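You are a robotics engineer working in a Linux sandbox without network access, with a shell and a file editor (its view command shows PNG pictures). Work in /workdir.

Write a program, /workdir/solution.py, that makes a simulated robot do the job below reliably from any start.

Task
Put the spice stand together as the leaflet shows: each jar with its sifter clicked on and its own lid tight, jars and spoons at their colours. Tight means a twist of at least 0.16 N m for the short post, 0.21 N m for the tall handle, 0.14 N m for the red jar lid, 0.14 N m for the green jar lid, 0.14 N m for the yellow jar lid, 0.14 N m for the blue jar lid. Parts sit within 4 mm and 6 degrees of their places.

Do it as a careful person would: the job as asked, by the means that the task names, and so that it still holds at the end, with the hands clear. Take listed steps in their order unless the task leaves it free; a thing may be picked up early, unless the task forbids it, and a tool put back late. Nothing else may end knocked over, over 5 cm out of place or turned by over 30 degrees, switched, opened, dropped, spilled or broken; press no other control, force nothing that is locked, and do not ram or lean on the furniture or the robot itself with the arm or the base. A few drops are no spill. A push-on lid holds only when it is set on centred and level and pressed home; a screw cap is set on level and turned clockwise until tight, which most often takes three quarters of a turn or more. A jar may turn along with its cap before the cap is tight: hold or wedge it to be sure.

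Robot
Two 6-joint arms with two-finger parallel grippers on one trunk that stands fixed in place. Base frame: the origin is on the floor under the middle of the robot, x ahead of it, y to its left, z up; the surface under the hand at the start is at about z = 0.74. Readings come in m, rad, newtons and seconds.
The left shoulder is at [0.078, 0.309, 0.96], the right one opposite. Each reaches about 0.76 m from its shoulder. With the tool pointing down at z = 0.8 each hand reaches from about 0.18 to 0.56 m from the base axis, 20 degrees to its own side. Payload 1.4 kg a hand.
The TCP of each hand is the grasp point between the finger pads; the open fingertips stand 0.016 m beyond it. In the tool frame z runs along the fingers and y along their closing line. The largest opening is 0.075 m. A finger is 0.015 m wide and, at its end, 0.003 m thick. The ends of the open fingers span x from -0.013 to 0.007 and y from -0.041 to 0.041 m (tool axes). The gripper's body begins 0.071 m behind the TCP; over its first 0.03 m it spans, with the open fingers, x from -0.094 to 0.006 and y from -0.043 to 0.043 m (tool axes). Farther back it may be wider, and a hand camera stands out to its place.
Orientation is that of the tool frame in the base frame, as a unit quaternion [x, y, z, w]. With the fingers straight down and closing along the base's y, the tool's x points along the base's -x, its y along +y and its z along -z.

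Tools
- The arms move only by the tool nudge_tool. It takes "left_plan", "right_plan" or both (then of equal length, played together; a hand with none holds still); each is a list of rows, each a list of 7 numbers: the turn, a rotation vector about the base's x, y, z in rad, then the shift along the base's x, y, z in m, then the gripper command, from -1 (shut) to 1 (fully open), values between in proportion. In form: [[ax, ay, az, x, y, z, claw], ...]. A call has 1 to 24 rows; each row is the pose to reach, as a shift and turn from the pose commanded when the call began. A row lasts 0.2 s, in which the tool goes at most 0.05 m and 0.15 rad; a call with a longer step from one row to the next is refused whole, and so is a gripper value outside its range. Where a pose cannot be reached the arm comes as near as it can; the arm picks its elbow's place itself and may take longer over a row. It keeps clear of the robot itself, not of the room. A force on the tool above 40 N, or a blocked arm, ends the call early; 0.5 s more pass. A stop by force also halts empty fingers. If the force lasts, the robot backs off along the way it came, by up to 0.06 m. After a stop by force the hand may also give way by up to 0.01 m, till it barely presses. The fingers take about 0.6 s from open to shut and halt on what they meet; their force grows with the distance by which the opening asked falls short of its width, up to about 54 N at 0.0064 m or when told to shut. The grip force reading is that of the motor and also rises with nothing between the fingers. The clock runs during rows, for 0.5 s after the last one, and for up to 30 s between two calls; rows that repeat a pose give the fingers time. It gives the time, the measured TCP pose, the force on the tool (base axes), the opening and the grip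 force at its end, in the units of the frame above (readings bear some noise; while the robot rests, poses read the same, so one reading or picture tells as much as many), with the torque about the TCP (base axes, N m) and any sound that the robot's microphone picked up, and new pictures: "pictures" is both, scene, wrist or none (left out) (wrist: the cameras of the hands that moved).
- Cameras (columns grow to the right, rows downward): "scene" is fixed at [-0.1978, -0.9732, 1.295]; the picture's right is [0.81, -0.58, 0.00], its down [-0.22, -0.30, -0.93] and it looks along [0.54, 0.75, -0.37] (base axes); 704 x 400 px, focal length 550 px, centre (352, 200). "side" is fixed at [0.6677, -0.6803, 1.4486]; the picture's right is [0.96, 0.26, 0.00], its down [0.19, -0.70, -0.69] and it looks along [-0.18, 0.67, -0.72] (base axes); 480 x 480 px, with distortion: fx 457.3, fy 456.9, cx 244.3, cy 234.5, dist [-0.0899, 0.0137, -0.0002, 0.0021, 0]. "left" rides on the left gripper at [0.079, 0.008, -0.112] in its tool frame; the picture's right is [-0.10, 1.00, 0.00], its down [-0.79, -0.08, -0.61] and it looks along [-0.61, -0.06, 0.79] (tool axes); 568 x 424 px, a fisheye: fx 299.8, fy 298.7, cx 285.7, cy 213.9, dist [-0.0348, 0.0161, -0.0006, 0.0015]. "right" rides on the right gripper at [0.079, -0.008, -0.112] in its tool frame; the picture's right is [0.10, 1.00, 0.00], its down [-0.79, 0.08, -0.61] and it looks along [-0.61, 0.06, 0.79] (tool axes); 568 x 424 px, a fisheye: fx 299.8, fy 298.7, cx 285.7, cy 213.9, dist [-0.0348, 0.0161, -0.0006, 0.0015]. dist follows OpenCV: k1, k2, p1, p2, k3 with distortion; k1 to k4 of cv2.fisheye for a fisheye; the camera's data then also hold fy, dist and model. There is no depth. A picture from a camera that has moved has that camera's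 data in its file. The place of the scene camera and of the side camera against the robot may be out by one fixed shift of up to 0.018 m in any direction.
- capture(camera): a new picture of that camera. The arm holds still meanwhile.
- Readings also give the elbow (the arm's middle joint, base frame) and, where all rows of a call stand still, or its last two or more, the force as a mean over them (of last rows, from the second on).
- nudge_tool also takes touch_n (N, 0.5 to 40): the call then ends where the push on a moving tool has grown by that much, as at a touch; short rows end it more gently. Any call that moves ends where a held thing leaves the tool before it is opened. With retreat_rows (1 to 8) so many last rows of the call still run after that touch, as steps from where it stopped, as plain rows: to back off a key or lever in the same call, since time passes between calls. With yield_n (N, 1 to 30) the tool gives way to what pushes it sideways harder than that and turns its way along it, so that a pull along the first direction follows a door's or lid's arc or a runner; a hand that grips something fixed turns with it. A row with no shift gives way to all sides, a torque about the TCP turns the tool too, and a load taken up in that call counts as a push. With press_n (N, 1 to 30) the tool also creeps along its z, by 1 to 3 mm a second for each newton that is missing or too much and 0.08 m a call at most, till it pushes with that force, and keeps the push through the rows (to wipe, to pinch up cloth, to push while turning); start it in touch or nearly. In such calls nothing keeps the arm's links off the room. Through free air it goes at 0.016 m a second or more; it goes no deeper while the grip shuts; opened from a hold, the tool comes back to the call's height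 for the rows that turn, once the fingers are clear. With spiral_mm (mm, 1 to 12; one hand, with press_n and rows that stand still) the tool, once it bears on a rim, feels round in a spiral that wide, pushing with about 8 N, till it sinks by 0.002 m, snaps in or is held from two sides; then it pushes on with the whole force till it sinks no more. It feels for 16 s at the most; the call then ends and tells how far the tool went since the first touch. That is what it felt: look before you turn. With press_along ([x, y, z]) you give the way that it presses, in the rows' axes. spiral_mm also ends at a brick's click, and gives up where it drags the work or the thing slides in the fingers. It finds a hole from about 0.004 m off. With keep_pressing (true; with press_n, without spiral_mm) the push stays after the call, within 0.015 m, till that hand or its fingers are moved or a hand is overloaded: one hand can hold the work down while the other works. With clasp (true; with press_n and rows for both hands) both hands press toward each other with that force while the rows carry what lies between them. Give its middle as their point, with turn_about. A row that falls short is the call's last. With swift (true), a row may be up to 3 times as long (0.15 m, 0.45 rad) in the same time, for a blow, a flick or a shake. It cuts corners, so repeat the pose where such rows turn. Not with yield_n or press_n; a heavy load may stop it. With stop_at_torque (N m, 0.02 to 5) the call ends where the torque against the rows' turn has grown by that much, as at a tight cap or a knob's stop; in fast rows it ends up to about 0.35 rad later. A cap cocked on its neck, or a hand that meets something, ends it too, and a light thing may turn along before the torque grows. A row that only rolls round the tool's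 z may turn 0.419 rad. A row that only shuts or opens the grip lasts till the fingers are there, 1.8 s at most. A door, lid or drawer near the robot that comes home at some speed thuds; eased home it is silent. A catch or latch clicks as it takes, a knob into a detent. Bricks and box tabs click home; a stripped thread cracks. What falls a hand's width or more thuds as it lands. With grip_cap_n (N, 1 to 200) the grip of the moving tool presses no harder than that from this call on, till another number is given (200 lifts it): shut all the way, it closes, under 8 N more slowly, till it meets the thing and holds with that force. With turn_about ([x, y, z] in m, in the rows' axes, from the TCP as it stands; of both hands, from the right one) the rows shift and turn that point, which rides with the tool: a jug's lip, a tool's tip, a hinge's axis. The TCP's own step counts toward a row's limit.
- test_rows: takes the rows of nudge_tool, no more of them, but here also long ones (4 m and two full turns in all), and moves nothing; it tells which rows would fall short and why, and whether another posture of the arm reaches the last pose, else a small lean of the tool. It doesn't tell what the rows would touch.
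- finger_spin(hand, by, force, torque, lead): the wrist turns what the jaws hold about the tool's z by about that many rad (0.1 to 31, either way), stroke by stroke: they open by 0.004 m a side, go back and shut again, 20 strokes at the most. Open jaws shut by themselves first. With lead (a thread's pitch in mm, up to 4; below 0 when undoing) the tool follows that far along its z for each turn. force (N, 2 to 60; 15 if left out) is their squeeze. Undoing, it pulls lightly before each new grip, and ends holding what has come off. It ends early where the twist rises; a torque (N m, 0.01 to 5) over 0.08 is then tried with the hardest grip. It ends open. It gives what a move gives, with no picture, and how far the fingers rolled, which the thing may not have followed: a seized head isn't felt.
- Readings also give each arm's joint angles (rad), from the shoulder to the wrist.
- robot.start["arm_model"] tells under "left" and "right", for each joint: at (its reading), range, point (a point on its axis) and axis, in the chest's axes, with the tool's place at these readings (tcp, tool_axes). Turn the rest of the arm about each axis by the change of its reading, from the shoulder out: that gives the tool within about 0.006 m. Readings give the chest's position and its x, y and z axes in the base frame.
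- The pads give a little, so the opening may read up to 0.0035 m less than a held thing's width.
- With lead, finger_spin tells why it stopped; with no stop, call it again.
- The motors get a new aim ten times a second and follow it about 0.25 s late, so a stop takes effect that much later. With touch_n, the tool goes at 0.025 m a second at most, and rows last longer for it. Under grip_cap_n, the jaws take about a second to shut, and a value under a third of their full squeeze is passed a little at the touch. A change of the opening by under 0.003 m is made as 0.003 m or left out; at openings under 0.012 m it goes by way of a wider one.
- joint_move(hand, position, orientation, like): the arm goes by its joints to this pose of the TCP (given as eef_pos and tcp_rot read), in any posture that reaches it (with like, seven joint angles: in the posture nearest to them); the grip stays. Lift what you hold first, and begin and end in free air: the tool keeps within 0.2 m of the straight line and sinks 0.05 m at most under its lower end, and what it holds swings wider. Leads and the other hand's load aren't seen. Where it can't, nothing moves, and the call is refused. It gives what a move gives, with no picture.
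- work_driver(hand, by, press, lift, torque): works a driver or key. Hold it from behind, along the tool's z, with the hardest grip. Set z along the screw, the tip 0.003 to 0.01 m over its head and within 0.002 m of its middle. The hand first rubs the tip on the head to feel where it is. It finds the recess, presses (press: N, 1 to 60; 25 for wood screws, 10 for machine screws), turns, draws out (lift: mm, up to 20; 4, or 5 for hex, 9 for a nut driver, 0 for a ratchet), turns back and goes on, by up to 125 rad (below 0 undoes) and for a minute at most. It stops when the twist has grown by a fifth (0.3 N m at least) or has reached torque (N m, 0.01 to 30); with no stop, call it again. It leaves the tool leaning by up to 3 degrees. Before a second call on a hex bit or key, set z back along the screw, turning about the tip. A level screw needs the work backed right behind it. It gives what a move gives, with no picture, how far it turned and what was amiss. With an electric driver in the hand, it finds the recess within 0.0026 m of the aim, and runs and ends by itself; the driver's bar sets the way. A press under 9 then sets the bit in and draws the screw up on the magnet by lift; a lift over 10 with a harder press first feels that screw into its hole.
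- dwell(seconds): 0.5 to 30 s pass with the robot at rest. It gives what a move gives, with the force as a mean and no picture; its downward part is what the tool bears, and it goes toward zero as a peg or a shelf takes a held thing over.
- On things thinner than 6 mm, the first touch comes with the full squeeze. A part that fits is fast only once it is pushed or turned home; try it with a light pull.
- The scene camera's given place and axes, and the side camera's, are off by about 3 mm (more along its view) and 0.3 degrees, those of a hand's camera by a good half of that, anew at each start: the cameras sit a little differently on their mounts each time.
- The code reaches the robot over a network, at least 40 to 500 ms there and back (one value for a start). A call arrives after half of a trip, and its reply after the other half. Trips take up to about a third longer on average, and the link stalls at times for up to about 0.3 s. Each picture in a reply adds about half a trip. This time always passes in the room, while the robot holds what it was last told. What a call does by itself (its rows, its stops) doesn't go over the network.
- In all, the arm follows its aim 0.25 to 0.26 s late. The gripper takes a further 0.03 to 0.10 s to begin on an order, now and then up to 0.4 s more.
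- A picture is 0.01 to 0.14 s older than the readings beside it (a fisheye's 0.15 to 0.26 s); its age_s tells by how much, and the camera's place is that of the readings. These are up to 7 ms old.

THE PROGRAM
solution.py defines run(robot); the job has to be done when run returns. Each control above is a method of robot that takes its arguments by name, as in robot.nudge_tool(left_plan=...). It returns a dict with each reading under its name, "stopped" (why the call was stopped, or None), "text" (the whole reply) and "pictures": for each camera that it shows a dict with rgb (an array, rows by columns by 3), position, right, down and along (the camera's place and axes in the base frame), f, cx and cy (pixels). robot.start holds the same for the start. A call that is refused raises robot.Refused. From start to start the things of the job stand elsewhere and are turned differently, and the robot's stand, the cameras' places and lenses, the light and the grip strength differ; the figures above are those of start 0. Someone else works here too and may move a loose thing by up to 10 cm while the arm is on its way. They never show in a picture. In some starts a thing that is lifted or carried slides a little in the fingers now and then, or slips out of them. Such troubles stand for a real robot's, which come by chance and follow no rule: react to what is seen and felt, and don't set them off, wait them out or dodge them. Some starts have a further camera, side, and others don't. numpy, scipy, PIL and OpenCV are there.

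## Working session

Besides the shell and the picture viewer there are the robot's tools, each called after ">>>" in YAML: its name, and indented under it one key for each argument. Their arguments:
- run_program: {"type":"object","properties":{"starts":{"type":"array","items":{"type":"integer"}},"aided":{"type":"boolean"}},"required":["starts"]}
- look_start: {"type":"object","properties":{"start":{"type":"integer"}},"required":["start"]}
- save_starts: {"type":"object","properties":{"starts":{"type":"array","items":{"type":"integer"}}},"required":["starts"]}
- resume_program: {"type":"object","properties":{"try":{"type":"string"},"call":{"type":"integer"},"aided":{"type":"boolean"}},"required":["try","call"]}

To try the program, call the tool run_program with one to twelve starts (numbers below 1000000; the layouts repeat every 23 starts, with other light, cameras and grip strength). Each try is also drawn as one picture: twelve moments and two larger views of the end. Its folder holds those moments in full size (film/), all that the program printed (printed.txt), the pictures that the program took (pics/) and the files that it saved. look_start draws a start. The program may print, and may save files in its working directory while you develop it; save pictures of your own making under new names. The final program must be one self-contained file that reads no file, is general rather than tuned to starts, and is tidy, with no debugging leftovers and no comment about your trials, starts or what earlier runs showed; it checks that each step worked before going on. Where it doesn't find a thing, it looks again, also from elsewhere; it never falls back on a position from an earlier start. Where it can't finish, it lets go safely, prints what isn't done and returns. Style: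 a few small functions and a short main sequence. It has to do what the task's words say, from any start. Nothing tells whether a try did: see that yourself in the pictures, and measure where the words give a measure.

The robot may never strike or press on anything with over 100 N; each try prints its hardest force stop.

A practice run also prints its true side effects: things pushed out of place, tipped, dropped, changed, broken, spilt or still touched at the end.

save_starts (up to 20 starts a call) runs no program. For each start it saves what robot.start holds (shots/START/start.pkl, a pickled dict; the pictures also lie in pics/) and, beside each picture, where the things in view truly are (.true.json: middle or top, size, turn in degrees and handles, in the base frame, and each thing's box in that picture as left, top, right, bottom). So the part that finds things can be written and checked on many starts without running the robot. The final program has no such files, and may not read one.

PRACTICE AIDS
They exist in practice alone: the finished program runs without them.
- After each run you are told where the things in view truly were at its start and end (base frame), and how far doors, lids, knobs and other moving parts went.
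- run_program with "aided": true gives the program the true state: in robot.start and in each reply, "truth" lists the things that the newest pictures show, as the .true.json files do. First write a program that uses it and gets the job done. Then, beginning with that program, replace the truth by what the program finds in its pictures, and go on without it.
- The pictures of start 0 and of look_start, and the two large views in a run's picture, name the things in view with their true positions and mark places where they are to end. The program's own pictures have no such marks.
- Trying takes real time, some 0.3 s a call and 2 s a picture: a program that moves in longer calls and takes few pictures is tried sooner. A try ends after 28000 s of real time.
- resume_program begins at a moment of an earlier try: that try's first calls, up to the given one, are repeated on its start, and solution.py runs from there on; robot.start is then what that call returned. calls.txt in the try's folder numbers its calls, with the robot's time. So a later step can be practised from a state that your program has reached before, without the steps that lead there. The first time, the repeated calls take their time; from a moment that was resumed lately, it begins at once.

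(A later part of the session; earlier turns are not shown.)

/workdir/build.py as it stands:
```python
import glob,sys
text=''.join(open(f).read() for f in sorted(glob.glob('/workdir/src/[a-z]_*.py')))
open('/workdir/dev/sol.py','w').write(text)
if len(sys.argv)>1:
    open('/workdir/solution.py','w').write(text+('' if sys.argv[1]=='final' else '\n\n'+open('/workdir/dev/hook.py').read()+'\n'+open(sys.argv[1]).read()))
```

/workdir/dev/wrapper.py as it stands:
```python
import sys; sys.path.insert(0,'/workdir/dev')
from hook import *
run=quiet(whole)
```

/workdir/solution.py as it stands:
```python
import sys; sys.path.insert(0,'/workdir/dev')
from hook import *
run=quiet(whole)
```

```bash
cd /workdir; cat src/g_*.py
```

```text
# ---------------------------------------------------------------- looking and handling

PARK = (0.24, 0.34, 1.0, 0, 0, 0)       # x, y to the arm's own side, z, heading from outward, pitch, roll
LOOKOUTS = [(0.28, 0.20, 1.00, 0, 0, 0), (0.38, 0.29, 1.02, 0, 0.35, 0.5), (0.48, 0.22, 1.00, 0, 0.55, -0.4),
            (0.48, 0.08, 0.99, 0, 0.5, 0.3), (0.37, 0.03, 0.98, -0.5, 0.35, -0.3), (0.27, 0.06, 0.99, 0, 0.05, 0.9),
            (0.38, 0.16, 0.97, 1.0, 0.35, 0), (0.38, 0.16, 0.97, -0.8, 0.3, -0.6)]


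def lookout(arm, x, y, z, yaw, pitch, roll):
    heading = np.arctan2(y - 0.3, x - 0.06) + yaw
    return tool_pose([x, arm.side * y, z], arm.side * heading, pitch, arm.side * roll)


class Cell:
    """The two arms, what they know of the table, and what they can do on it."""

    def __init__(self, robot):
        self.robot, self.arms = robot, [Arm(robot, hand) for hand in ("left", "right")]
        self.scene = Scene(self.arms)
        self.planner = Planner(self.scene)
        self.core, self.tours = self.planner.hull, 0
        self.suspects, self.fresh, self.stale, self.upset = set(), set(), False, False

    def tour(self):
        """Pictures of the table from both hands, each time from somewhat different places."""
        views = []
        for arm in self.arms:
            for place in [] if arm.load else LOOKOUTS:
                whim = self.planner.random.uniform(-1, 1, 6) * [0.03, 0.03, 0.01, 0.2, 0.05, 0.3] * (self.tours > 0)
                pose = lookout(arm, *(place + whim))
                q, spare = ik(arm.side, pose)
                if spare > 0.05 and self.planner.gap(arm, q[None], OPEN)[0] > 0.015:
                    self.travel(arm, pose)
                    views.append(arm.picture())
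        self.tours += 1
        return views

    def survey(self):
        """Looks the table over, calibrates the arms and finds the parts."""
        scene, planner = self.scene, self.planner
        for arm in self.arms:
            arm.reset()
        views = self.tour()
        scene.calibrate(views)
        for count in (10, 18, 20):
            for part in scene.all[:count]:
                if part.lost:
                    self.find(part, views)
            for view in views:
                scene.absorb(view)
            if not scene.known:
                raise Trouble("no part is in sight")
            planner.hull = patch(scene.known)
            self.core = patch([part for part in scene.known if part.round])
        if scene.plate.found:
            planner.taboo.append((scene.plate.middle, 0.1))
        for _ in range(3):
            if any(part.lost for part in scene.all if part.kind not in ("spoon", "sifter")):
                self.search()

    def search(self):
        """Looks the table over again for parts that are missing, have moved, or have not been seen clearly."""
        self.stale = False
        views = self.tour()
        shares = {part: 0 for part in self.scene.all if part.lost and part.parent not in (None, *self.arms)}
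        for part in shares:
            part.lost = False
        for view in views:
            for part, share in self.scene.absorb(view).items():
                shares[part] = max(share, shares.get(part, 0))
        for part in self.scene.known:
            part.lost = shares.get(part, 1) < 0.5 and not part.seated
        for part in self.scene.all:
            if part.vague and all(part is not arm.load for arm in self.arms):
                self.find(part, views)

    def find(self, part, views):
        """Finds a part in the pictures, unless an earlier find was clearer. A mounted plate stands for the base."""
        if part.wooden:
            return self.find_wooden(part, views)
        scene = self.scene
        sought = scene.plate if part is scene.base and scene.plate.seated else part
        evidence, pose = scene.find(sought, views, outside(self.planner.hull, GRID).max(-1) < 0.13)
        if sought is not part:
            pose = pose @ inv(sought.pose) @ part.pose
            pose = scene.table.spot(pose[:3, 3], rotvec(pose)[2])
        if part.lost or evidence > max(part.evidence, 0.27):
            scene.put(part, pose, scene.table, sigma(4, 3, 3, 3) if part.kind == "plate" else sigma(0.2, 4, 3, 0.2))
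            part.evidence, part.lost = evidence, evidence < (0.5 if part.kind == "sifter" else 0.27)

    def find_wooden(self, part, views):
        """Wood is hard to tell from the table: looks closely at one likely place after another, the old one first."""
        scene, old, ruled_out, views = self.scene, (part.parent, part.local), [], list(views)
        areas = [outside(self.core, GRID).max(-1) < 0.13] * 5 + [outside(self.planner.hull, GRID).max(-1) < 0.05] * 2
        if part.parent not in (None, *self.arms):
            areas = [around(part.middle, 0.13)] * 2 + areas[2:]
        if part.parent is scene.table and self.examine(part, scene.settled(part, part.pose), views):
            return
        for area in areas:
            for place in ruled_out:
                area = area & ~around(place, 0.025)
            _, pose = scene.find(part, views, area, ruled_out)
            if self.examine(part, pose, views):
                return
            ruled_out.append(apply(pose, part.height / 2 * Z))
        part.parent, part.local = old

    def examine(self, part, pose, views):
        """Whether close pictures, which are added to the views, show a wooden part at about this place."""
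        scene, close = self.scene, []
        scene.put(part, pose, scene.table, sigma(0.2, 6, 8, 0.2))
        middle = shift(part.middle)
        for arm, tool in self.planner.vantages(part, 3):
            self.travel(arm, tool)
            close.append(arm.picture())
        part.lost = True
        views += close
        for view in close:
            self.notice(view)
        rated = [(0, pose), (0, middle @ about(Z, np.pi) @ inv(middle) @ pose)]
        rated.append(scene.find(part, close, around(middle[:3, 3], 0.03)))
        for doubt in (sigma(0, 6, 8, 0), sigma(0, 2, 2, 0)):
            rated = [scene.rate(part, pose, close, doubt) for _, pose in rated]
        scene.put(part, scene.settled(part, max(rated, key=lambda f: f[0])[1]), scene.table, sigma(0.2, 4, 3, 0.2))
        support = sum(scene.absorb(view, part).get(part, 0.42) - 0.52 for view in close)
        part.evidence, part.lost = 1, support <= 0 or scene.overlaps(part, part.pose)
        return not part.lost

    def parking(self, arm):
        """The pose in which a hand waits; its load keeps its tilt."""
        pose = lookout(arm, *PARK)
        if not arm.load:
            return pose
        spots = shift(pose[:3, 3] + np.outer([0.03, 0.09, 0.15], X))
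        poses = (spots[:, None] @ SPINS @ frame(arm.pose[:3, :3])).reshape(-1, 4, 4)
        q, spare = ik(arm.side, poses)
        unfit = (spare < 0.1) | (self.planner.gap(arm, q, arm.gap) < 0.02)
        return poses[(norm(q - ik(arm.side, pose)[0]) + 99 * unfit).argmin()]

    def travel(self, arm, pose):
        """Takes a hand to a pose by a free way, with the other arm out of it."""
        for other in self.arms:
            if other is not arm and stride(other.pose, parked := self.parking(other)) > 1 + bool(other.load):
                other.drive(Way(self.planner, other, ik(other.side, parked)[0]).path())
        arm.drive(Way(self.planner, arm, ik(arm.side, pose)[0]).path())

    def notice(self, view, first=None):
        """Takes in a picture, and notes loose parts that seem gone."""
        support = self.scene.absorb(view, first)
        gone = {part for part, share in support.items() if share < 0.25 and part.parent is self.scene.table
                and norm(part.middle - view.tool[:3, 3]) < (0.35 if part.kind in ("jar", "base") else 0.15)}
        self.stale |= not gone <= self.suspects
        self.suspects |= gone
        self.fresh |= support.keys()
        return support

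    def look(self, arm, part, unseen=0):
        """Takes a picture. Gives the share of this part's edges that are where they should be."""
        if arm.load:
            self.scene.loosen(arm.load, np.array([0.15, 0.3, 0.15, 0.3, 0.1, 0.3]) * np.repeat([DEG, MM], 3), arm.pose)
        view = arm.picture()
        if part.kind == "spoon" and part.seated:
            self.scene.respin(part, view)
        return self.notice(view, part).get(part, unseen)

    def inspect(self, part, good=lambda: True):
        """Looks at a part from up to three sides, till it is seen well. Gives the best share of its edges found."""
        seen = 0
        for arm, tool in self.planner.vantages(part, 3):
            self.travel(arm, tool)
            if part.seated:
                self.scene.jostle(part)
            seen = max(seen, share := self.look(arm, part))
            if share >= 0.5 and good():
                break
        return seen

    def watch(self, arm, pose):
        """Looks for each loose jar that could have been moved to where the hand is going."""
        centres, radii = arm_balls(arm.side, ik(arm.side, pose)[0], OPEN)
        low = centres[centres[:, 2] - radii < SKY - 0.01]
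        for jar in self.scene.jars if len(low) and getattr(arm.load, "kind", None) != "jar" else []:
            if jar.found and jar.loose and jar not in self.fresh and jar.distance(low).min() < 0.11:
                for _, tool in self.planner.vantages(jar, 1, [arm]):
                    self.travel(arm, tool)
                    self.look(arm, jar)

    def descend(self, arm, part, pose):
        """Comes down to the pose that the function gives, once a look from above has shown that all is as it was."""
        seen, self.fresh = 0, set()
        for rise in self.planner.descent(arm, pose()):
            self.travel(arm, shift(rise * Z) @ pose())
            seen = self.check_load(arm) if arm.load else self.look(arm, part)
            if rise:
                self.watch(arm, pose() @ shift(0.03 * Z))
            if self.stale:
                raise Trouble("something has been moved")
        return seen

    def opening(self, arm, part, tool, width):
        """The widest useful opening that keeps the fingers off the neighbours."""
        others = [other for other in self.scene.known if other is not part]
        q = ik(arm.side, tool @ shift(np.outer([0, -0.02, -0.04], Z)))[0]
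        for play in (0.012, 0.008):
            gaps = self.planner.part_gaps(others, *arm_balls(arm.side, q, min(width + 2 * play, OPEN)))
            if gaps.min() > 3 * MM and aim_gap(arm, q, width + 2 * play).min() > 0:
                return min(width + 2 * play, OPEN)
        return width + 2 * PLAY

    def reach_for(self, arm, part, tool, width):
        """Brings the open fingers round a part, looking at it on the way. Where the closing line slants,
        they narrow step by step to stay over the table, and close gently, the upper one first."""
        arm.opening = self.opening(arm, part, part.pose @ tool, width)
        for inspected in (False, True):
            seen = self.descend(arm, part, lambda: part.pose @ tool @ shift(-0.06 * Z))
            arm.glide(part.pose @ tool @ shift(-0.02 * Z))
            if self.look(arm, part, seen) >= 0.36 or inspected:
                break
            arm.glide(arm.pose @ shift(-0.04 * Z))
            if self.inspect(part) < 0.36:
                part.lost = not part.seated
                raise Trouble(f"the {part.name} is not where it was")
        pose = part.pose @ tool
        short, slant = pose @ shift(-self.planner.shortfall(arm, pose, width) * Z), pose[2, 1]
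        if abs(slant) < 0.15:
            arm.settle(short, within=1.3 * MM)
            return
        arm.settle(pose @ shift(-0.02 * Z), within=2 * MM)
        arm.jaws(width + 2 * PLAY)
        arm.settle(short @ shift(-0.003 * Z), within=1.3 * MM)
        self.look(arm, part)
        arm.jaws(width + 1.2 * PLAY)
        arm.settle(part.pose @ tool @ shift(-np.sign(slant) * MM * Y), within=1.3 * MM)
        arm.jaws(0, 6)

    def pick(self, move):
        """Takes a part and lifts it."""
        arm, part, scene = move.arm, move.part, self.scene
        ways = grips(part.kind, part.colour)
        width, point = ways.widths[move.grip], ways.points[move.grip]
        self.reach_for(arm, part, move.tool, width)
        arm.jaws(0, GRIPS[part.kind][3])
        if not -4.5 * MM < arm.gap - width < 3 * MM:
            self.stale = True
            raise Trouble(f"the fingers missed the {part.name}")
        arm.origin, local = part.pose, inv(arm.pose) @ part.pose
        axis, point = local[:3, 2], apply(local, point)
        square = frame(turn(np.cross(axis, unit(axis * [1, 0, 1]))))
        local = shift(point * [1, 0, 1]) @ square @ shift(-point) @ local
        doubt = np.array([0.7, 1, 0.7, 0.8, 0.3, 0.8] if part.round and not part.lying else [1, 2, 1, 1.5, 0.3, 1.5])
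        scene.put(part, arm.pose @ local, arm, doubt * np.repeat([DEG, MM], 3), arm.pose @ shift(point))
        if not part.round:
            scene.loosen(part, sigma(0, 5, 0, 0), part.pose @ shift(ways.points[move.grip]))
        arm.load, arm.width, part.seated = part, width, False
        arm.glide(shift(0.03 * Z) @ arm.pose, 0.3)
        self.check_load(arm)

    def check_load(self, arm):
        """Measures how a part sits in the fingers, and notices if it has left them."""
        part = arm.load
        seen = self.look(arm, part, 0.4)
        if arm.gap < arm.width - 5 * MM:
            arm.load, part.lost, self.stale = None, True, True
            raise Trouble(f"the {part.name} has left the fingers")
        return seen

    def let_go(self, arm, width):
        """Opens the fingers and draws them back."""
        arm.jaws(min(width + 2 * PLAY, OPEN))
        arm.load, arm.bias = None, arm.bias * 0
        arm.glide(arm.pose @ shift(-0.05 * Z), 0.3)

    def spins(self, arm, goal, rise):
        """The tool poses, in the goal's frame, in which the held part could be brought there, and their costs."""
        part = arm.load
        tools = (SPINS if part.spins(goal) else about(Z, np.arange(-1, 2) * 0.1 * (goal[2, 2] > 0.7))) @ inv(part.local)
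        costs = self.planner.rate(arm, part, goal @ tools, np.full(len(tools), arm.width), rise, np.inf, 0, 3 * MM)
        return tools, np.minimum(costs, 99)

    def spin_for(self, arm, goal, rise):
        tools, costs = self.spins(arm, goal, rise)
        if costs.min() == 99:
            raise Trouble(f"the {arm.load.name} cannot be put there as it is held")
        return tools[costs.argmin()]

    @staticmethod
    def fitted(arm, tool):
        """The tool pose nearest to this one that puts the held part exactly on the goal's axis."""
        D = tool @ arm.load.local
        return about(Z, np.arctan2(D[1, 0] - D[0, 1], D[0, 0] + D[1, 1])) @ inv(arm.load.local)

    def set_down(self, arm, goal, over=0):
        """Puts the held part on the table, or lets go of it a little over it."""
        part, scene = arm.load, self.scene
        tool = self.spin_for(arm, shift(over * Z) @ goal, 0.03)
        self.descend(arm, part, lambda: shift((over + 0.03) * Z) @ goal @ self.fitted(arm, tool))
        goal = shift((over + (scene.settled(part, goal) - goal)[2, 3]) * Z) @ goal
        arm.glide(shift(0.004 * Z) @ goal @ self.fitted(arm, tool), 0.3)
        arm.push([shift(-0.001 * Z) @ goal @ self.fitted(arm, tool)], -2.0 * Z)
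        arm.relax()
        scene.put(part, scene.settled(part, part.pose), scene.table, sigma(0.2, 5, 3, 0.2))
        self.let_go(arm, arm.width)
        self.stale |= self.look(arm, part) < 0.36

    def draw(self, move, force):
        """Slides a part that the hand grips or bears on along the table, and notes where it should then be."""
        arm, part, start = move.arm, move.part, move.arm.pose
        step = (move.goal - part.pose)[:3, 3] * [1, 1, 0]
        poses = between(start, shift(step) @ start, int(norm(step) / (4 * MM)) + 1)
        stopped = arm.push(poses, force[0] * unit(step) - force[1] * Z)
        arm.relax()
        gone = shift((arm.pose - start)[:3, 3] * [1, 1, 0])
        self.scene.put(part, gone @ part.pose, self.scene.table, sigma(0.1, 5, 4, 0.1))
        if stopped:
            raise Trouble(f"the {part.name} does not slide")

    def slide_base(self, move):
        """Slides the base by its stud."""
        arm, width = move.arm, grips("base", None).widths[move.grip]
        self.reach_for(arm, move.part, move.tool, width)
        arm.jaws(0, GRIPS["base"][3])
        if abs(arm.gap - width) > 4.5 * MM:
            raise Trouble("the fingers missed the stud of the base")
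        self.draw(move, (5, -1))
        self.let_go(arm, width)
        self.stale |= self.look(arm, move.part) < 0.5

    def pull(self, move):
        """Draws a part that is too far off to be gripped nearer with the fingertips."""
        arm, part = move.arm, move.part
        arm.jaws(0, GRIPS["press"][3])
        step = move.goal @ inv(part.pose)
        self.descend(arm, part, lambda: shift(0.015 * Z) @ step @ part.pose @ move.tool)
        arm.settle(shift(0.012 * Z) @ part.pose @ move.tool, within=2 * MM)
        self.look(arm, part)
        arm.push([shift(-0.004 * Z) @ part.pose @ move.tool], -3 * Z, 16 * MM * Z)
        self.draw(move, (1.5, 3))
        arm.glide(shift(0.03 * Z) @ arm.pose)
        arm.jaws(OPEN)
        self.stale |= self.look(arm, part) < 0.5

    def carry_out(self, move):
        """Brings a part to another place on the table."""
        if move.part is self.scene.base:
            self.slide_base(move)
        elif move.grip is None:
            self.pull(move)
        else:
            self.pick(move)
            self.set_down(move.arm, move.goal)
```

```bash
cd /workdir; cat src/h_*.py
```

```text
# ---------------------------------------------------------------- joining the parts

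Thread = namedtuple("Thread", "tight pitch grip step")      # step: half degrees by which it is twisted on at the end
THREADS = {"post": Thread(0.16, 1.25 * MM, 50, 8), "handle": Thread(0.21, 1.25 * MM, 50, 8),
           "lid": Thread(0.14, 4 * MM, 60, 14)}
SUNFLOWER = polar(np.sqrt(np.arange(16)), 2.4 * np.arange(16))


class Fitter(Cell):
    """Sets parts into their seats, screws them tight and clicks them home."""

    def probe(self, arm, over, spread):
        """Dabs the held part onto its seat at one spot after another, till it goes in."""
        part = arm.load
        fit, foot, drift, jams = FITS[part.kind], part.local[:3, 3], np.zeros(3), 0

        def spot():
            return (inv(part.place) @ part.pose)[:3, 3]

        def bear(spots, shares):
            if arm.push(over(np.array(spots)), np.outer(shares, -fit.push * Z), foot):
                raise Trouble(f"the {part.name} meets something")

        rim = fit.mouth
        for aside in SUNFLOWER * fit.spacing * spread:
            hop = [aside + drift + (rim + rise * MM) * Z for rise in (5, 5, 5, 3.5, 2, 0.5, -1, -2)]
            bear([spot() * [1, 1, 0] + hop[0] * Z, *hop], [0, 0, 0, 0, 0, 0, 0.2, 0.6, 1])
            drift += 0.3 * (aside - spot()) * [1, 1, 0]
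            step = 4 * MM
            while spot()[2] < rim - 1.3 * MM:
                rim, level = spot()[2], spot() * [0.5, 0.5, 0]
                bear(level + np.outer(np.linspace(rim, max(rim - step, fit.rest - 2 * MM), 4), Z), np.ones(4))
                step = min(2 * step, 12 * MM)
            rim = spot()[2]
            jams += rim < fit.mouth - 7 * MM
            if rim < fit.rest + fit.slack or jams > 3:
                break
        return rim < fit.rest + fit.slack

    def enter(self, arm):
        """Lowers the held part into its seat, feeling for it in ever wider circles."""
        part = arm.load
        mouth, rest, slack, *_ = FITS[part.kind]
        tool = self.spin_for(arm, part.place @ shift(rest * Z), mouth - rest + 0.015)

        def over(spot):
            return part.place @ shift(spot) @ self.fitted(arm, tool)

        self.descend(arm, part, lambda: over((mouth + 0.015) * Z))
        for k, spread in enumerate((1, 1.45, 1.9, 1.25)):
            arm.glide(over((mouth + 6 * MM) * Z), 0.3)
            self.check_load(arm)
            arm.settle(over((mouth + 4 * MM) * Z), part.local[:3, 3], 1.2 * MM)
            entered = self.probe(arm, over, spread)
            self.scene.jostle(part)
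            seen = self.check_load(arm)
            arm.relax()
            miss = (inv(part.place) @ part.pose)[:3, 3]
            if entered and seen >= 0.4 - 0.1 * k and norm(miss[:2]) < 4 * MM and miss[2] < (rest + slack + mouth) / 2:
                return
        raise Trouble(f"the {part.name} does not enter its seat")

    def insert(self, arm):
        """Leaves the held part in its seat. One that slips from the fingers right over it may have fallen in."""
        part = arm.load
        mouth, rest, slack, *_ = FITS[part.kind]
        for hand in self.arms:
            hand.snapped = False
        try:
            self.enter(arm)
        except Trouble:
            if arm.gap > arm.width - 5 * MM or norm((inv(part.place) @ part.pose)[:2, 3]) > 0.01:
                raise
        rest *= part.kind != "spoon"
        yaw = about(Z, rotvec(inv(part.place) @ part.pose)[2] * (not part.round))
        self.scene.put(part, part.place @ shift(rest * Z) @ yaw, part.holder, sigma(1.5, 6, 0.6, 2))
        part.seated = True
        self.let_go(arm, arm.width)
        if not self.sits(arm, part, min(rest + slack + 3 * MM, mouth - 1.5 * MM)):
            part.seated = False
            raise Trouble(f"the {part.name} does not sit in its place")

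    def sits(self, arm, part, height):
        """Whether pictures, if need be from several sides, show a part level in its seat and under this height."""
        def good():
            miss = inv(part.seat) @ part.local
            return miss[2, 3] < height and norm(miss[:2, 3]) < 5 * MM and miss[2, 2] > np.cos(6 * DEG)

        seen = self.look(arm, part)
        if seen < 0.5 or not good():
            self.scene.loosen(part, sigma(1.5, 5, 0.8, 2.5))
            seen = max(seen, self.inspect(part, good))
        if seen < 0.42:
            part.seated, part.lost = False, True
        return part.seated and good()

    def wind(self, arm, part, tool, span, reserve):
        """Turns the gripped part clockwise by up to this angle. Gives the angle reached, and whether the part has
        stood up to the torque that makes it tight: four times with a reserve for the friction in the joints,
        or twice with a large one."""
        (tight, pitch, _, step), press = THREADS[part.kind], PRESSES[part.kind]
        angles = np.arange(0, span + 8 * DEG, 0.5 * DEG)
        sinks = np.minimum(angles * pitch / (2 * np.pi), max((part.local - part.seat)[2, 3], 0))
        path = part.pose @ shift(np.outer(-sinks, Z)) @ about(Z, -angles) @ tool
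        point, end = apply(inv(tool), tool[2, 3] * Z), len(path) - 16

        def reached():
            return norm(rotvec(inv(path) @ arm.pose)).argmin()

        def holds():
            strain = 0
            for _ in range(8):
                if strain >= 4 or reached() + step >= len(path):
                    break
                if arm.push(path[[reached() + step]], -press * Z, point):
                    raise Trouble(f"the {part.name} cannot be turned")
                if (torque := arm.moment(part.middle)) < 0.6 * tight + 0.05:
                    break
                strain += sum(torque > tight + extra for extra in (reserve, 0.18))
            return strain >= 4

        firm = holds()
        for _ in range(8):
            if firm or reached() > end - 12:
                break
            stopped = arm.push(path[reached():end + 1:14][:22], -press * Z, point, stop_at_torque=0.13)
            firm = (stopped or arm.moment(part.middle) > tight) and holds()
        part.local = part.local @ shift(-sinks[reached()] * Z)
        return angles[reached()], firm

    def screw(self, part):
        """Turns a part clockwise, stroke by stroke, till it is tight. A lid is pressed down hard meanwhile,
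        so that its jar stays put."""
        arm, tool, width, span, cost = self.planner.stroke(part)
        if cost == np.inf:
            raise Trouble(f"no hand can turn the {part.name}")
        self.reach_for(arm, part, tool, width)
        opening, thread, turned = arm.opening, THREADS[part.kind], 0
        length = FITS[part.kind].rest / thread.pitch * 2 * np.pi
        for _ in range(int((length + 3 * np.pi) / span) + 3):
            arm.settle(part.pose @ tool, within=1.3 * MM)
            arm.jaws(0, thread.grip)
            if abs(arm.gap - width) > 4.5 * MM:
                raise Trouble(f"the {part.name} is not gripped well")
            angle, firm = self.wind(arm, part, tool, span, 0.1 if turned < length + np.pi else 0.06)
            turned += angle
            arm.relax()
            arm.jaws(opening)
            self.scene.jostle(part)
            if firm:
                self.scene.loosen(self.scene.base, sigma(0, 1, 2, 0))
                self.let_go(arm, width)
                if self.sits(arm, part, 3 * MM):
                    return
                break
            back = np.linspace(-angle, 0, int(angle / (7 * DEG)) + 2)
            arm.drive(ik(arm.side, part.pose @ about(Z, back) @ tool)[0], 1)
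            self.look(arm, part)
        raise Trouble(f"the {part.name} does not go down tight")

    def press(self, part):
        """Presses on a sifter with the shut fingertips, harder and harder, till it is heard to snap home."""
        arm, tool, _, _, cost = self.planner.stroke(part, "press", [0])
        if cost == np.inf:
            raise Trouble(f"no hand can press on the {part.name}")
        arm.jaws(0, GRIPS["press"][3])
        self.descend(arm, part, lambda: part.pose @ shift(0.02 * Z) @ tool)
        arm.settle(part.pose @ shift(0.004 * Z) @ tool, 16 * MM * Z, 1.3 * MM)
        for force in (3, 14, 20, 25, 30, 34, 38, 42):
            if arm.push([part.pose @ tool], -force * Z, 16 * MM * Z) or arm.snapped or norm(arm.force) > 34:
                break
        arm.relax()
        arm.glide(shift(0.03 * Z) @ arm.pose)
        arm.jaws(OPEN)
        self.scene.jostle(part)

    def click(self, part):
        """Clicks a sifter home. One that stays silent under two different presses has to be set on anew."""
        for tried in range(3):
            if any(arm.snapped for arm in self.arms):
                self.scene.put(part, part.place, part.holder, sigma(1, 0, 0.3, 1))
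                return
            if tried < 2:
                self.press(part)
                self.planner.whim += 2
        part.seated = False
        raise Trouble(f"the {part.name} does not click")


# ---------------------------------------------------------------- the job

class Job(Fitter):
    """Follows the leaflet part by part, and starts a part anew where something goes wrong."""

    def next_move(self, part):
        """The next move that brings a part nearer to its seat, and whether it ends there."""
        mouth, rest, *_ = FITS[part.kind]
        for yaws in self.planner.facings() if part.kind == "plate" else [[0]]:
            seats = [shift(part.seat[:3, 3]) @ about(Z, yaw) for yaw in yaws]
            goals = [part.holder.pose @ seat @ shift(rest * Z) for seat in seats]
            if move := self.planner.next_move(part, goals, mouth - rest + 0.015):
                for seat, goal in zip(seats, goals):
                    if move.goal is goal:
                        part.seat = seat
                        return move, True
                return move, False
        raise Trouble(f"no hand can bring the {part.name} to its place")

    def fetch(self, part):
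        """Gets a part into a hand that can seat it, clearing the way and changing the grip as needed."""
        for _ in range(8):
            if self.stale or not (part.found and part.holder.found):
                self.search()
            if not (part.found and part.holder.found):
                raise Trouble(f"the {part.name} or its place is not in sight")
            move, last = self.next_move(part)
            if last:
                self.pick(move)
                return move.arm
            self.carry_out(move)
        raise Trouble(f"the {part.name} gets no nearer to its place")

    def berth(self):
        """Slides a base that stands too far off for the work to where the hands reach all round it."""
        for _ in range(8):
            if self.stale or not self.scene.base.found:
                self.search()
            if not self.scene.base.found or remoteness(self.scene.base.middle) < 0.465:
                return
            if not (move := self.planner.berth()):
                raise Trouble("the base cannot be brought nearer")
            self.carry_out(move)

    def make_room(self, parts):
        """Moves those parts that lie too far off, or will lie too near the stand, to where a hand can take them."""
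        base, planner = self.scene.base, self.planner
        for _ in range(10):
            if self.stale:
                self.search()
            hemmed = [part for part in parts
                      if base.found and part.found and part.loose and planner.hemmed(part, part.pose)]
            moves = (planner.clearing(part, [(base.middle, base.radius + 0.03)], 0) for part in hemmed)
            if not (move := next(filter(None, moves), None)):
                return
            self.carry_out(move)

    def mount(self, part):
        if not part.seated:
            self.insert(self.fetch(part))
        if self.stale:
            self.search()
        if part.kind in THREADS:
            self.screw(part)
        elif part.kind == "sifter":
            self.click(part)
        part.done = True

    def free(self, arm):
        """Gets a hand out of touch with everything."""
        arm.reset()
        arm.bias *= 0
        if arm.load and arm.gap < arm.width - 5 * MM:
            arm.load.lost, arm.load, self.stale = True, None, True
        if not arm.load and arm.opening == 0:
            arm.jaws(min(arm.gap + 2 * PLAY, OPEN))
        for _ in range(4):
            if self.planner.gap(arm, arm.joints[None], arm.gap)[0] < 0.012:
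                exits = shift(np.outer([0.02, 0.012, 0], Z)) @ arm.pose @ shift(np.outer([0, -0.012, -0.02], Z))
                q, spare = ik(arm.side, exits)
                arm.glide(exits[(self.planner.gap(arm, q, arm.gap) - (spare < 0)).argmax()], 0.3)

    def put_away(self, arm):
        """Puts the held part back on the table, from where it has to be found afresh."""
        part = arm.load
        spots = self.planner.spots(part, [(self.scene.base.middle, 0.1)], 8)
        spots.insert(0 if arm.origin[2, 3] < TABLE + 0.03 else len(spots), arm.origin)
        for over in (0, 0.008, 0.02, 0.04):
            costs = [self.spins(arm, shift(over * Z) @ spot, 0.03)[1].min() // 3 for spot in spots]
            if min(costs) < 30:
                break
        self.set_down(arm, spots[np.argmin(costs + self.planner.whim * self.planner.random.random(len(costs)))], over)
        part.evidence, self.stale = 0, True

    def recover(self):
        """Frees the hands, finds what has moved, and puts down what is held."""
        for arm in self.arms:
            self.free(arm)
        if self.stale:
            self.search()
        for arm in self.arms:
            if arm.load:
                self.put_away(arm)
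        self.upset = False

    def attempt(self, step, *parts):
        """Tries a step several times, each time in a somewhat different way."""
        self.suspects = set()
        for k in range(7):
            self.planner.whim = 0.5 * k
            try:
                if self.upset:
                    self.recover()
                return step(*parts)
            except (Trouble, self.robot.Refused, ValueError) as trouble:
                print(trouble)
                self.upset = True
                self.stale |= k % 3 == 2
        return None

    def ease(self, part):
        """How hard it is to take a part as things lie; the easiest goes first."""
        return self.planner.holds(part, part.pose).min() if part.found else np.inf

    def complete(self, step):
        """Does one step of the leaflet. Gives whether all its parts are done."""
        later = sum(self.scene.steps[self.scene.steps.index(step) + 1:], [])
        for _ in range(2):
            self.stale |= any(part.vague for part in self.scene.all)
            self.attempt(self.make_room, later)
            waiting = [part for part in step if not part.done]
            while waiting:
                waiting.sort(key=self.ease)
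                self.attempt(self.mount, waiting.pop(0))
            if all(part.done for part in step):
                return True
        return False

    def park(self):
        for arm in self.arms:
            arm.opening = OPEN
            self.travel(arm, lookout(arm, *PARK))

    def release(self):
        """Lowers a part that cannot be put away till it rests on something, and lets go of it there."""
        for arm in self.arms:
            if arm.load:
                height = apply(arm.load.pose, arm.load.shape.skin)[:, 2].min() - TABLE
                arm.push(between(arm.pose, shift(-height * Z) @ arm.pose, 20), 0 * Z, touch_n=18)
                self.let_go(arm, arm.width)
        self.park()

    def leave(self):
        """Ends with the hands empty and clear of the table."""
        self.attempt(self.park)
        if self.upset:
            self.upset = False
            self.attempt(self.release)


def run(robot):
    job = Job(robot)
    job.attempt(job.survey)
    job.attempt(job.berth)
    for step in job.scene.steps:
        if not job.complete(step):
            break
    job.leave()
    missing = [part.name for step in job.scene.steps for part in step if not part.done]
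    print("Not done: " + ", ".join(missing) if missing else "The spice stand is put together.")
```

```bash
cd /workdir; python3 build.py; cat dev/dry_all.sh; timeout 500 dev/dry_all.sh 1 2 >/dev/null 2>&1; tail -30 /tmp/dry.txt
```

```text
#!/bin/bash
# dry runs of the given layouts on two processes
cd /workdir; export OMP_NUM_THREADS=1 OPENBLAS_NUM_THREADS=1
echo ${@:-$(seq 0 22)} | tr ' ' '\n' | xargs -P2 -n1 python3 dev/t_way.py 2>&1 | sort -n > /tmp/dry.txt
1 r:red jar h64 t-0 p0>up r:handle h84 t53 p37 i15>up r:base h23 t-15 p15>up[ 0.45 -0.1 ] | r:sifter PULL p55 r:post h30 t65 p32 i20>ly (r195/0) | (r120/15) | ~4/0.2s ~4/0.1s | (r90/10) (r90/30) (r60/0) | l:yellow spoon h58 t-90 p2>ly  55s
2 r:red jar h64 t-0 p0>up r:base h23 t15 p15>up[ 0.45 -0.1 ] | r:green lid PULL p45 r:post h53 t-77 p56 i55>ly (r195/0) | (r120/15) | (r60/0) (r90/30) (r90/10) | l:blue spoon h58 t-90 p15 i15>ly  55s
```

```bash
cd /workdir; cat src/d_*.py
```

```text
# ---------------------------------------------------------------- what the robot knows

DEG = np.pi / 180
ARM_SPREAD = np.r_[np.array([0.5, 0.7, 0.7, 1.3, 1.4, 3]) * DEG,      # joint offsets
                   np.array([0, 1, 1, 5, 5, 0]) * DEG,                # sag per metre of lever
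                   np.array([0.1, 0.1, 0.1, 0.2, 0.2, 0.25]) * DEG,   # what differs from posture to posture
                   np.full(3, 0.25 * DEG), np.full(3, 1.5 * MM)]      # the camera on its mount
CLUES = {"base": [("white", 45, BASE_TOP * Z, 3)],      # shade, size of its patch, where it is on the part, tries
         "plate": [("blue", 22, HOLES["blue"] + PLATE_TOP * Z, 6)],
         "lid": [(None, 14, 20 * MM * Z, 4)],
         "sifter": [("white", 11, 9 * MM * Z, 6)],
         "jar": [(None, 16, 55 * MM * Z, 4)],
         "spoon": [(None, 12, 65 * MM * Z, 4)],
         "handle": [("wood", 14, 48 * MM * Z, 12)],
         "post": [("wood", 11, 25 * MM * Z, 14), ("white", 5, 50 * MM * Z, 6)]}
CELL = 4 * MM
GRID = np.stack(np.meshgrid(np.arange(0.1, 0.9, CELL), np.arange(-0.6, 0.6, CELL), [0], indexing="ij"), -1)[:, :, 0]


def cells(points):
    """Columns and rows of points in the GRID."""
    return np.rint((points - GRID[0, 0])[..., 1::-1] / CELL).astype(np.int32)


def around(point, radius):
    """The area of the GRID about a point."""
    return norm((GRID - point)[..., :2]) < radius


def sigma(tilt, yaw, slide, height):
    return np.array([tilt * DEG, tilt * DEG, yaw * DEG, slide * MM, slide * MM, height * MM])


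class Table:
    parent, slot = None, slice(0, 6)

    def __init__(self):
        self.local = shift([0.5, 0, TABLE])

    @property
    def pose(self):
        return self.local

    def spot(self, xy, yaw=0.0):
        """The pose on the table top under this point."""
        return self.pose @ shift([*(xy[:2] - self.pose[:2, 3]), 0]) @ about(Z, yaw)


class Scene:
    """The arms' calibration and the poses of all parts, kept by one Kalman filter."""

    def __init__(self, arms):
        self.arms, self.table = arms, Table()
        self.base, self.plate, self.post, self.handle = (Part(k) for k in ("base", "plate", "post", "handle"))
        self.jars, self.lids, self.spoons = ([Part(k, c) for c in COLOURS] for k in ("jar", "lid", "spoon"))
        self.sifters = [Part("sifter") for _ in COLOURS]
        self.all = [self.base, self.plate, *self.lids, *self.jars, *self.spoons, *self.sifters, self.handle, self.post]
        self.steps = [[self.post], [self.plate], [self.handle], self.jars, self.sifters, self.lids, self.spoons]
        seats = [(self.post, self.base, BASE_TOP * Z), (self.plate, self.post, POST_TOP * Z),
                 (self.handle, self.post, (POST_TOP + PLATE_TOP) * Z)]
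        for c, jar, sifter, lid, spoon in zip(COLOURS, *self.steps[3:]):
            seats += [(jar, self.plate, HOLES[c] - POST_TOP * Z), (spoon, self.plate, SOCKETS[c] - POST_TOP * Z),
                      (sifter, jar, SIFTER_FOOT * Z), (lid, jar, LID_FOOT * Z)]
        for part, holder, place in seats:
            part.holder, part.seat = holder, shift(place)
        for k, arm in enumerate(arms):
            arm.slot = slice(6 + 24 * k, 30 + 24 * k)
        for k, part in enumerate(self.all):
            part.slot = slice(54 + 6 * k, 60 + 6 * k)
        self.spread = np.diag(np.r_[sigma(0.05, 1, 10, 2), ARM_SPREAD, ARM_SPREAD, np.zeros(6 * len(self.all))] ** 2)

    @property
    def known(self):
        return [part for part in self.all if part.found]

    def put(self, part, pose, parent, doubt, at=None):
        """Says where a part is and what it rests on or is held by."""
        part.parent, part.local, part.lost = parent, inv(parent.pose) @ pose, False
        self.spread[part.slot] = self.spread[:, part.slot] = 0
        self.loosen(part, doubt, at)

    def loosen(self, part, doubt, at=None):
        """Allows for a motion of the part, given in the frame at."""
        root = adjoint(inv(part.pose) @ (shift(part.middle) if at is None else at)) * doubt
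        self.spread[part.slot, part.slot] += root @ root.T

    def jostle(self, part):
        """Allows for the play of a seated part and of all that bears it, after it has been pushed on."""
        plays = {"jar": sigma(0.3, 0, 1.2, 0), "plate": sigma(0.1, 2, 0.3, 0), "base": sigma(0, 0, 0.5, 0)}
        if part.seated:
            self.loosen(part, sigma(0.2, 0, 0.05, 0.7))
        while (part := part.holder) and part.found:
            self.loosen(part, plays.get(part.kind, np.zeros(6)))

    def influence(self, thing):
        """How the filter's state moves a part or a hand, in the base frame."""
        S = np.zeros((6, len(self.spread)))
        if thing in self.arms:
            S[:, thing.slot][:, :18] = screws(thing.side, thing.q) @ thing.slack(thing.q)
        elif thing:
            S = self.influence(thing.parent)
            S[:, thing.slot] = adjoint(thing.pose)
        return S

    def seen_from(self, view, part):
        """How the filter's state moves a part against the camera, in the part's frame."""
        S, arm = self.influence(part), view.arm
        S[:, arm.slot] -= np.c_[screws(arm.side, view.q) @ arm.slack(view.q), adjoint(view.pose)]
        S = adjoint(inv(part.pose)) @ S
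        S[2] *= not part.round
        return S

    def correct(self, H, miss, noise):
        gain = np.linalg.solve(H @ self.spread @ H.T + noise, H @ self.spread).T
        step = gain @ miss
        self.spread -= gain @ H @ self.spread
        self.spread = (self.spread + self.spread.T) / 2
        for arm in self.arms:
            arm.error = arm.error + step[arm.slot]
        for thing in self.known + [self.table]:
            thing.local = thing.local @ twist(step[thing.slot])

    def rods(self, but=None):
        return np.vstack([np.zeros((0, 9))] + [part.rods() for part in self.known if part is not but])

    def measure(self, view, part, enough=0.5):
        """Fits one part to a picture. Gives the share of its edges that were found, or None if that tells nothing."""
        S, others = self.seen_from(view, part), self.rods(but=part)
        spread, step = S @ self.spread @ S.T, np.zeros(6)
        for narrow in (1, 0.2, 0):
            outline = Outline(view, part, part.pose @ twist(step), others)
            if len(outline) < 14:
                return None
            if narrow:
                step = step + best_step([outline], spread * narrow)
        offset, found = outline.edges()
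        J = np.einsum("mi,mij->mj", outline.normal, outline.slope)
        miss, sight = offset + J @ step, apply(inv(part.pose), view.pose[:3, 3])
        scale = view.focal[0] / norm(sight) * MM
        same = 4 if part.parent in self.arms else 1     # a held part shows the same errors in each picture
        shared = np.c_[np.full(len(J), 0.3 + 0.12 * scale), 0.25 * outline.normal, 0.003 * same * J[:, 3:] @ sight,
                       J @ adjoint(shift(part.height / 2 * Z)) * sigma(0.25 * same, 0.2 * same, 0.12, 0.12)]
        model, trust = J @ spread @ J.T + shared @ shared.T, found * 1.0
        for width in (2.0, 1.2, 0.9, 0.9):
            noise = (0.6 + 0.15 * scale) ** 2 / (trust + 1e-6)
            left = noise * np.linalg.solve(model + np.diag(noise), miss)
            trust = found / (1 + (left / width / (0.8 + 0.15 * scale)) ** 2) ** 2
        support = (trust > 0.3).mean()
        if support >= enough:
            self.correct(J @ S, miss, shared @ shared.T + np.diag(noise))
            view.place()
        elif outline.share < 0.4:
            return None
        return support

    def absorb(self, view, first=None):
        """Takes in all that a picture shows. Gives, for each part in sight, the share of its edges found."""
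        arm = view.arm
        fade, local = arm.fade(view.q), arm.slot.start + np.arange(12, 18)
        self.spread[local] *= fade
        self.spread[:, local] *= fade
        self.spread[local, local] += ARM_SPREAD[12:18] ** 2 * (1.1 - fade ** 2)
        arm.error[12:18] *= fade
        arm.seen_at = view.q
        view.place()
        support = {}
        for part in sorted(self.known, key=lambda p: (p.kind in ("post", "handle", "jar"), p is first)):
            if norm(part.middle - view.pose[:3, 3]) < 0.5:
                share = self.measure(view, part)
                if part in (first, self.base, self.plate) and share is not None and share < 0.5:
                    share = self.catch(view, part)
                if share is not None:
                    support[part] = share
        if self.plate.seated and self.plate in support:
            support[self.base] = max(support.get(self.base, 0), support[self.plate])
        return support

    def catch(self, view, part):
        """Fits a part that may have shifted more than was allowed for. A mounted plate shifts with the base."""
        mover = self.base if part is self.plate and part.seated else part
        free = mover.parent is not self.table or not mover.round
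        for doubt, enough in ((sigma(1.5 * free, 3, 1.5, free), 0.5), (sigma(5 * free, 10, 4, 3 * free), 0.55)):
            spread = self.spread.copy()
            self.loosen(mover, doubt)
            if (share := self.measure(view, part, enough) or 0) >= enough:
                return share
            self.spread = spread
        return self.measure(view, part, 0.36)

    def calibrate(self, views):
        """Finds the joints' offsets from spots that several pictures show alike."""
        sift, features, pairs = cv2.SIFT_create(500, contrastThreshold=0.03), [], []
        for view in views:
            grey = cv2.cvtColor(view.rgb, cv2.COLOR_RGB2GRAY)
            bright = cv2.erode((cv2.blur(grey, (7, 7)) > 60).astype(np.uint8), np.ones((5, 5)))
            bright[int(0.75 * len(grey)):] = 0
            spots, looks = sift.detectAndCompute(grey, bright)
            if len(spots) > 10:
                rays = view.rays(np.array([s.pt for s in spots]) - 0.25)
                pairs += [(views.index(view), k, *rays[a.queryIdx], *others[a.trainIdx])
                          for k, others, their in features for a, b in cv2.BFMatcher().knnMatch(looks, their, 2)
                          if a.distance < 0.7 * b.distance]
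                features.append((views.index(view), rays, looks))
        pairs = np.array(pairs)
        scale = np.tile(ARM_SPREAD * (np.arange(24) // 6 != 2), 2)
        free = np.flatnonzero(scale)

        def misses(x):
            for arm, error in zip(self.arms, (np.eye(48)[:, free] @ x * scale).reshape(2, 24)):
                arm.error = error
            for view in views:
                view.place()
            A, B = np.array([view.pose for view in views])[pairs[:, :2].T.astype(int)]
            a, b = (np.einsum("nij,nj->ni", T[:, :3, :3], pairs[:, k:k + 3]) for T, k in ((A, 2), (B, 5)))
            line = unit(A[:, :3, 3] - B[:, :3, 3])
            return (np.cross(a, b) * line).sum(1) / np.hypot(norm(np.cross(line, a)), norm(np.cross(line, b)))

        x = np.zeros(len(free))
        for width in (0.06, 0.03, 0.015, 0.008, 0.005, 0.004):
            miss = misses(x)
            J = np.transpose([(misses(x + 0.01 * step) - miss) * 100 for step in np.eye(len(x))])
            weight = 1 / (1 + (miss / width) ** 2) ** 2
            weight *= 60 / weight.sum() / 0.003 ** 2
            spread = np.linalg.inv(J.T * weight @ J + np.eye(len(x)))
            x = x - spread @ (J.T * weight @ miss + x)
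        misses(x)
        self.spread[np.ix_(free + 6, free + 6)] = spread * np.outer(scale[free], scale[free])

    def clues(self, part, views, area, shade, size, height, count):
        """The likeliest places for a patch of this shade, in a top view made from all pictures."""
        points = GRID + height * Z
        total, seen = np.zeros((2, *GRID.shape[:2]), np.float32)
        for view in views:
            picture = view.shades[..., SHADES.index(shade)].astype(np.float32) / 255
            if shade == "wood":
                picture = cv2.erode(picture, np.ones((5, 5))) * norm(view.edges[1].astype(np.float32)) / 127
            free = (view.shades[..., SHADES.index("lit")] > 200).astype(np.uint8)
            free[int(0.62 * len(free)):] = 0
            for other in self.known:
                if other is not part:
                    hull = cv2.convexHull(view.pixels(apply(other.pose, other.shape.skin)).astype(np.int32))
                    cv2.fillConvexPoly(free, hull, 0)
            pixels = view.pixels(points).astype(np.float32)
            free = cv2.remap(cv2.erode(free, np.ones((7, 7))), pixels, None, cv2.INTER_NEAREST)
            weight = (norm(points - view.pose[:3, 3]) / 0.3) ** -3 * free
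            total += weight * cv2.remap(picture, pixels, None, cv2.INTER_LINEAR)
            seen += weight
        top = total / (seen + 0.1)
        heat = cv2.GaussianBlur(top, (0, 0), size / 4) - (0.8 + 1 / size) * cv2.GaussianBlur(top, (0, 0), size / 1.8)
        heat[~area], places = -1, []
        for _ in range(count):
            places.append(points.reshape(-1, 3)[heat.argmax()])
            heat[norm(points - places[-1]) < max(2.2 * size, 25) * MM] = -1
        return places

    def rate(self, part, pose, views, doubt):
        """Moves a supposed pose onto the edges of several pictures. Gives the evidence, which has to come
        from all sides of the part, and the better pose."""
        others = self.rods(but=part)
        outlines = [o for o in (Outline(view, part, pose, others, 40) for view in views) if len(o) > 8]
        if not outlines:
            return 0.0, pose
        root = adjoint(inv(pose) @ shift(apply(pose, part.height / 2 * Z))) * doubt
        root[2] *= not part.round
        step = best_step(outlines, root @ root.T)
        evidence = np.concatenate([o.match(step[None], 1)[0] for o in outlines])
        rows = np.vstack([o.rows for o in outlines])
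        sides = (rows[:, 1] > 0) + 2 * np.minimum(rows[:, 2] / part.height * 3, 2).astype(int) * (pose[2, 2] < 0.7)
        counts = np.bincount(sides)
        means = np.maximum(np.bincount(sides, evidence) + 0.3, 0.3) / (counts + 4)
        return np.exp(np.average(np.log(means), weights=np.minimum(counts, 12))), pose @ twist(step)

    def guesses(self, part, views, area, rest):
        """Rough fits of a part in this rest at all likely places, each with the views that show it best."""
        lying = rest[2, 2] < 0.7
        for shade, size, mark, count in CLUES[part.kind]:
            mark = apply(rest, mark)
            height = self.table.pose[2, 3] + mark[2]
            for place in self.clues(part, views, area, shade or part.colour, size, height, count):
                near = sorted((v for v in views if v.shows(place[None] + 0.01 * Z, self.rods(but=part))[0]),
                              key=lambda v: norm(v.pose[:3, 3] - place))[:5]
                slide = 18 if lying and part.height > 0.08 else min(size, 13)
                for yaw in circle(12 if lying or not part.round else 1):
                    pose = self.table.spot(place, yaw) @ shift(mark * [-1, -1, 0]) @ rest
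                    yield *self.rate(part, pose, near[:3], sigma(0, 10, slide, 0)), near

    def find(self, part, views, area, ruled_out=()):
        """Searches the pictures for a loose part within an area of the GRID. Gives the evidence and the pose."""
        def merit(guess):
            evidence, pose, _ = guess
            new = all(norm(apply(pose, part.height / 2 * Z) - place) > 0.03 for place in ruled_out)
            return evidence * (new and not (part.wooden and self.overlaps(part, pose)))

        found = [guess for rest in part.attitudes() for guess in self.guesses(part, views, area, rest)]
        for doubt, keep in ((sigma(0, 6, 6, 0), 16), (sigma(0, 3, 2, 0), 8), (sigma(0, 1, 1, 0), 3)):
            doubt = doubt + sigma(3, 0, 0, 2) * (part.kind == "plate")
            found = sorted(found, key=merit, reverse=True)[:keep]
            found = [(*self.rate(part, self.settled(part, pose), near, doubt), near) for _, pose, near in found]
        evidence, pose, _ = max(found, key=merit)
        return evidence, self.settled(part, pose)

    def overlaps(self, part, pose):
        """Whether a part at this pose would reach into another."""
        skin = apply(pose, part.shape.skin)
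        return any(other.distance(skin).min() < -5 * MM for other in self.known
                   if other is not part and norm(other.middle - skin[0]) < other.reach + 2 * part.reach)

    def respin(self, part, view):
        """Finds how a spoon has turned in its socket."""
        poses = [part.pose @ about(Z, yaw) for yaw in circle(12)]
        _, pose = max((self.rate(part, pose, [view], sigma(2, 12, 0.5, 1)) for pose in poses), key=lambda f: f[0])
        self.put(part, pose, part.holder, sigma(2, 8, 0.6, 2))

    def settled(self, part, pose):
        """The nearest pose in which a loose part rests on the table."""
        if part.kind == "plate":
            return pose
        axis = pose[:3, 2]
        spot = self.table.spot(apply(pose, part.height / 2 * Z), np.arctan2(-axis[1], -axis[0]))
        return spot @ part.rest(axis[2] < 0.7)
```

```bash
cd /workdir; rm -rf src_047; cp -r src src_047; python3 build.py; cp dev/wrapper.py solution.py; df -h /workdir | tail -1; free -m
```

```text
/dev/vda        252G   12G   70G  15% /
               total        used        free      shared  buff/cache   available
Mem:            3984         419        3420          13         440        3565
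Swap:              0           0           0
```

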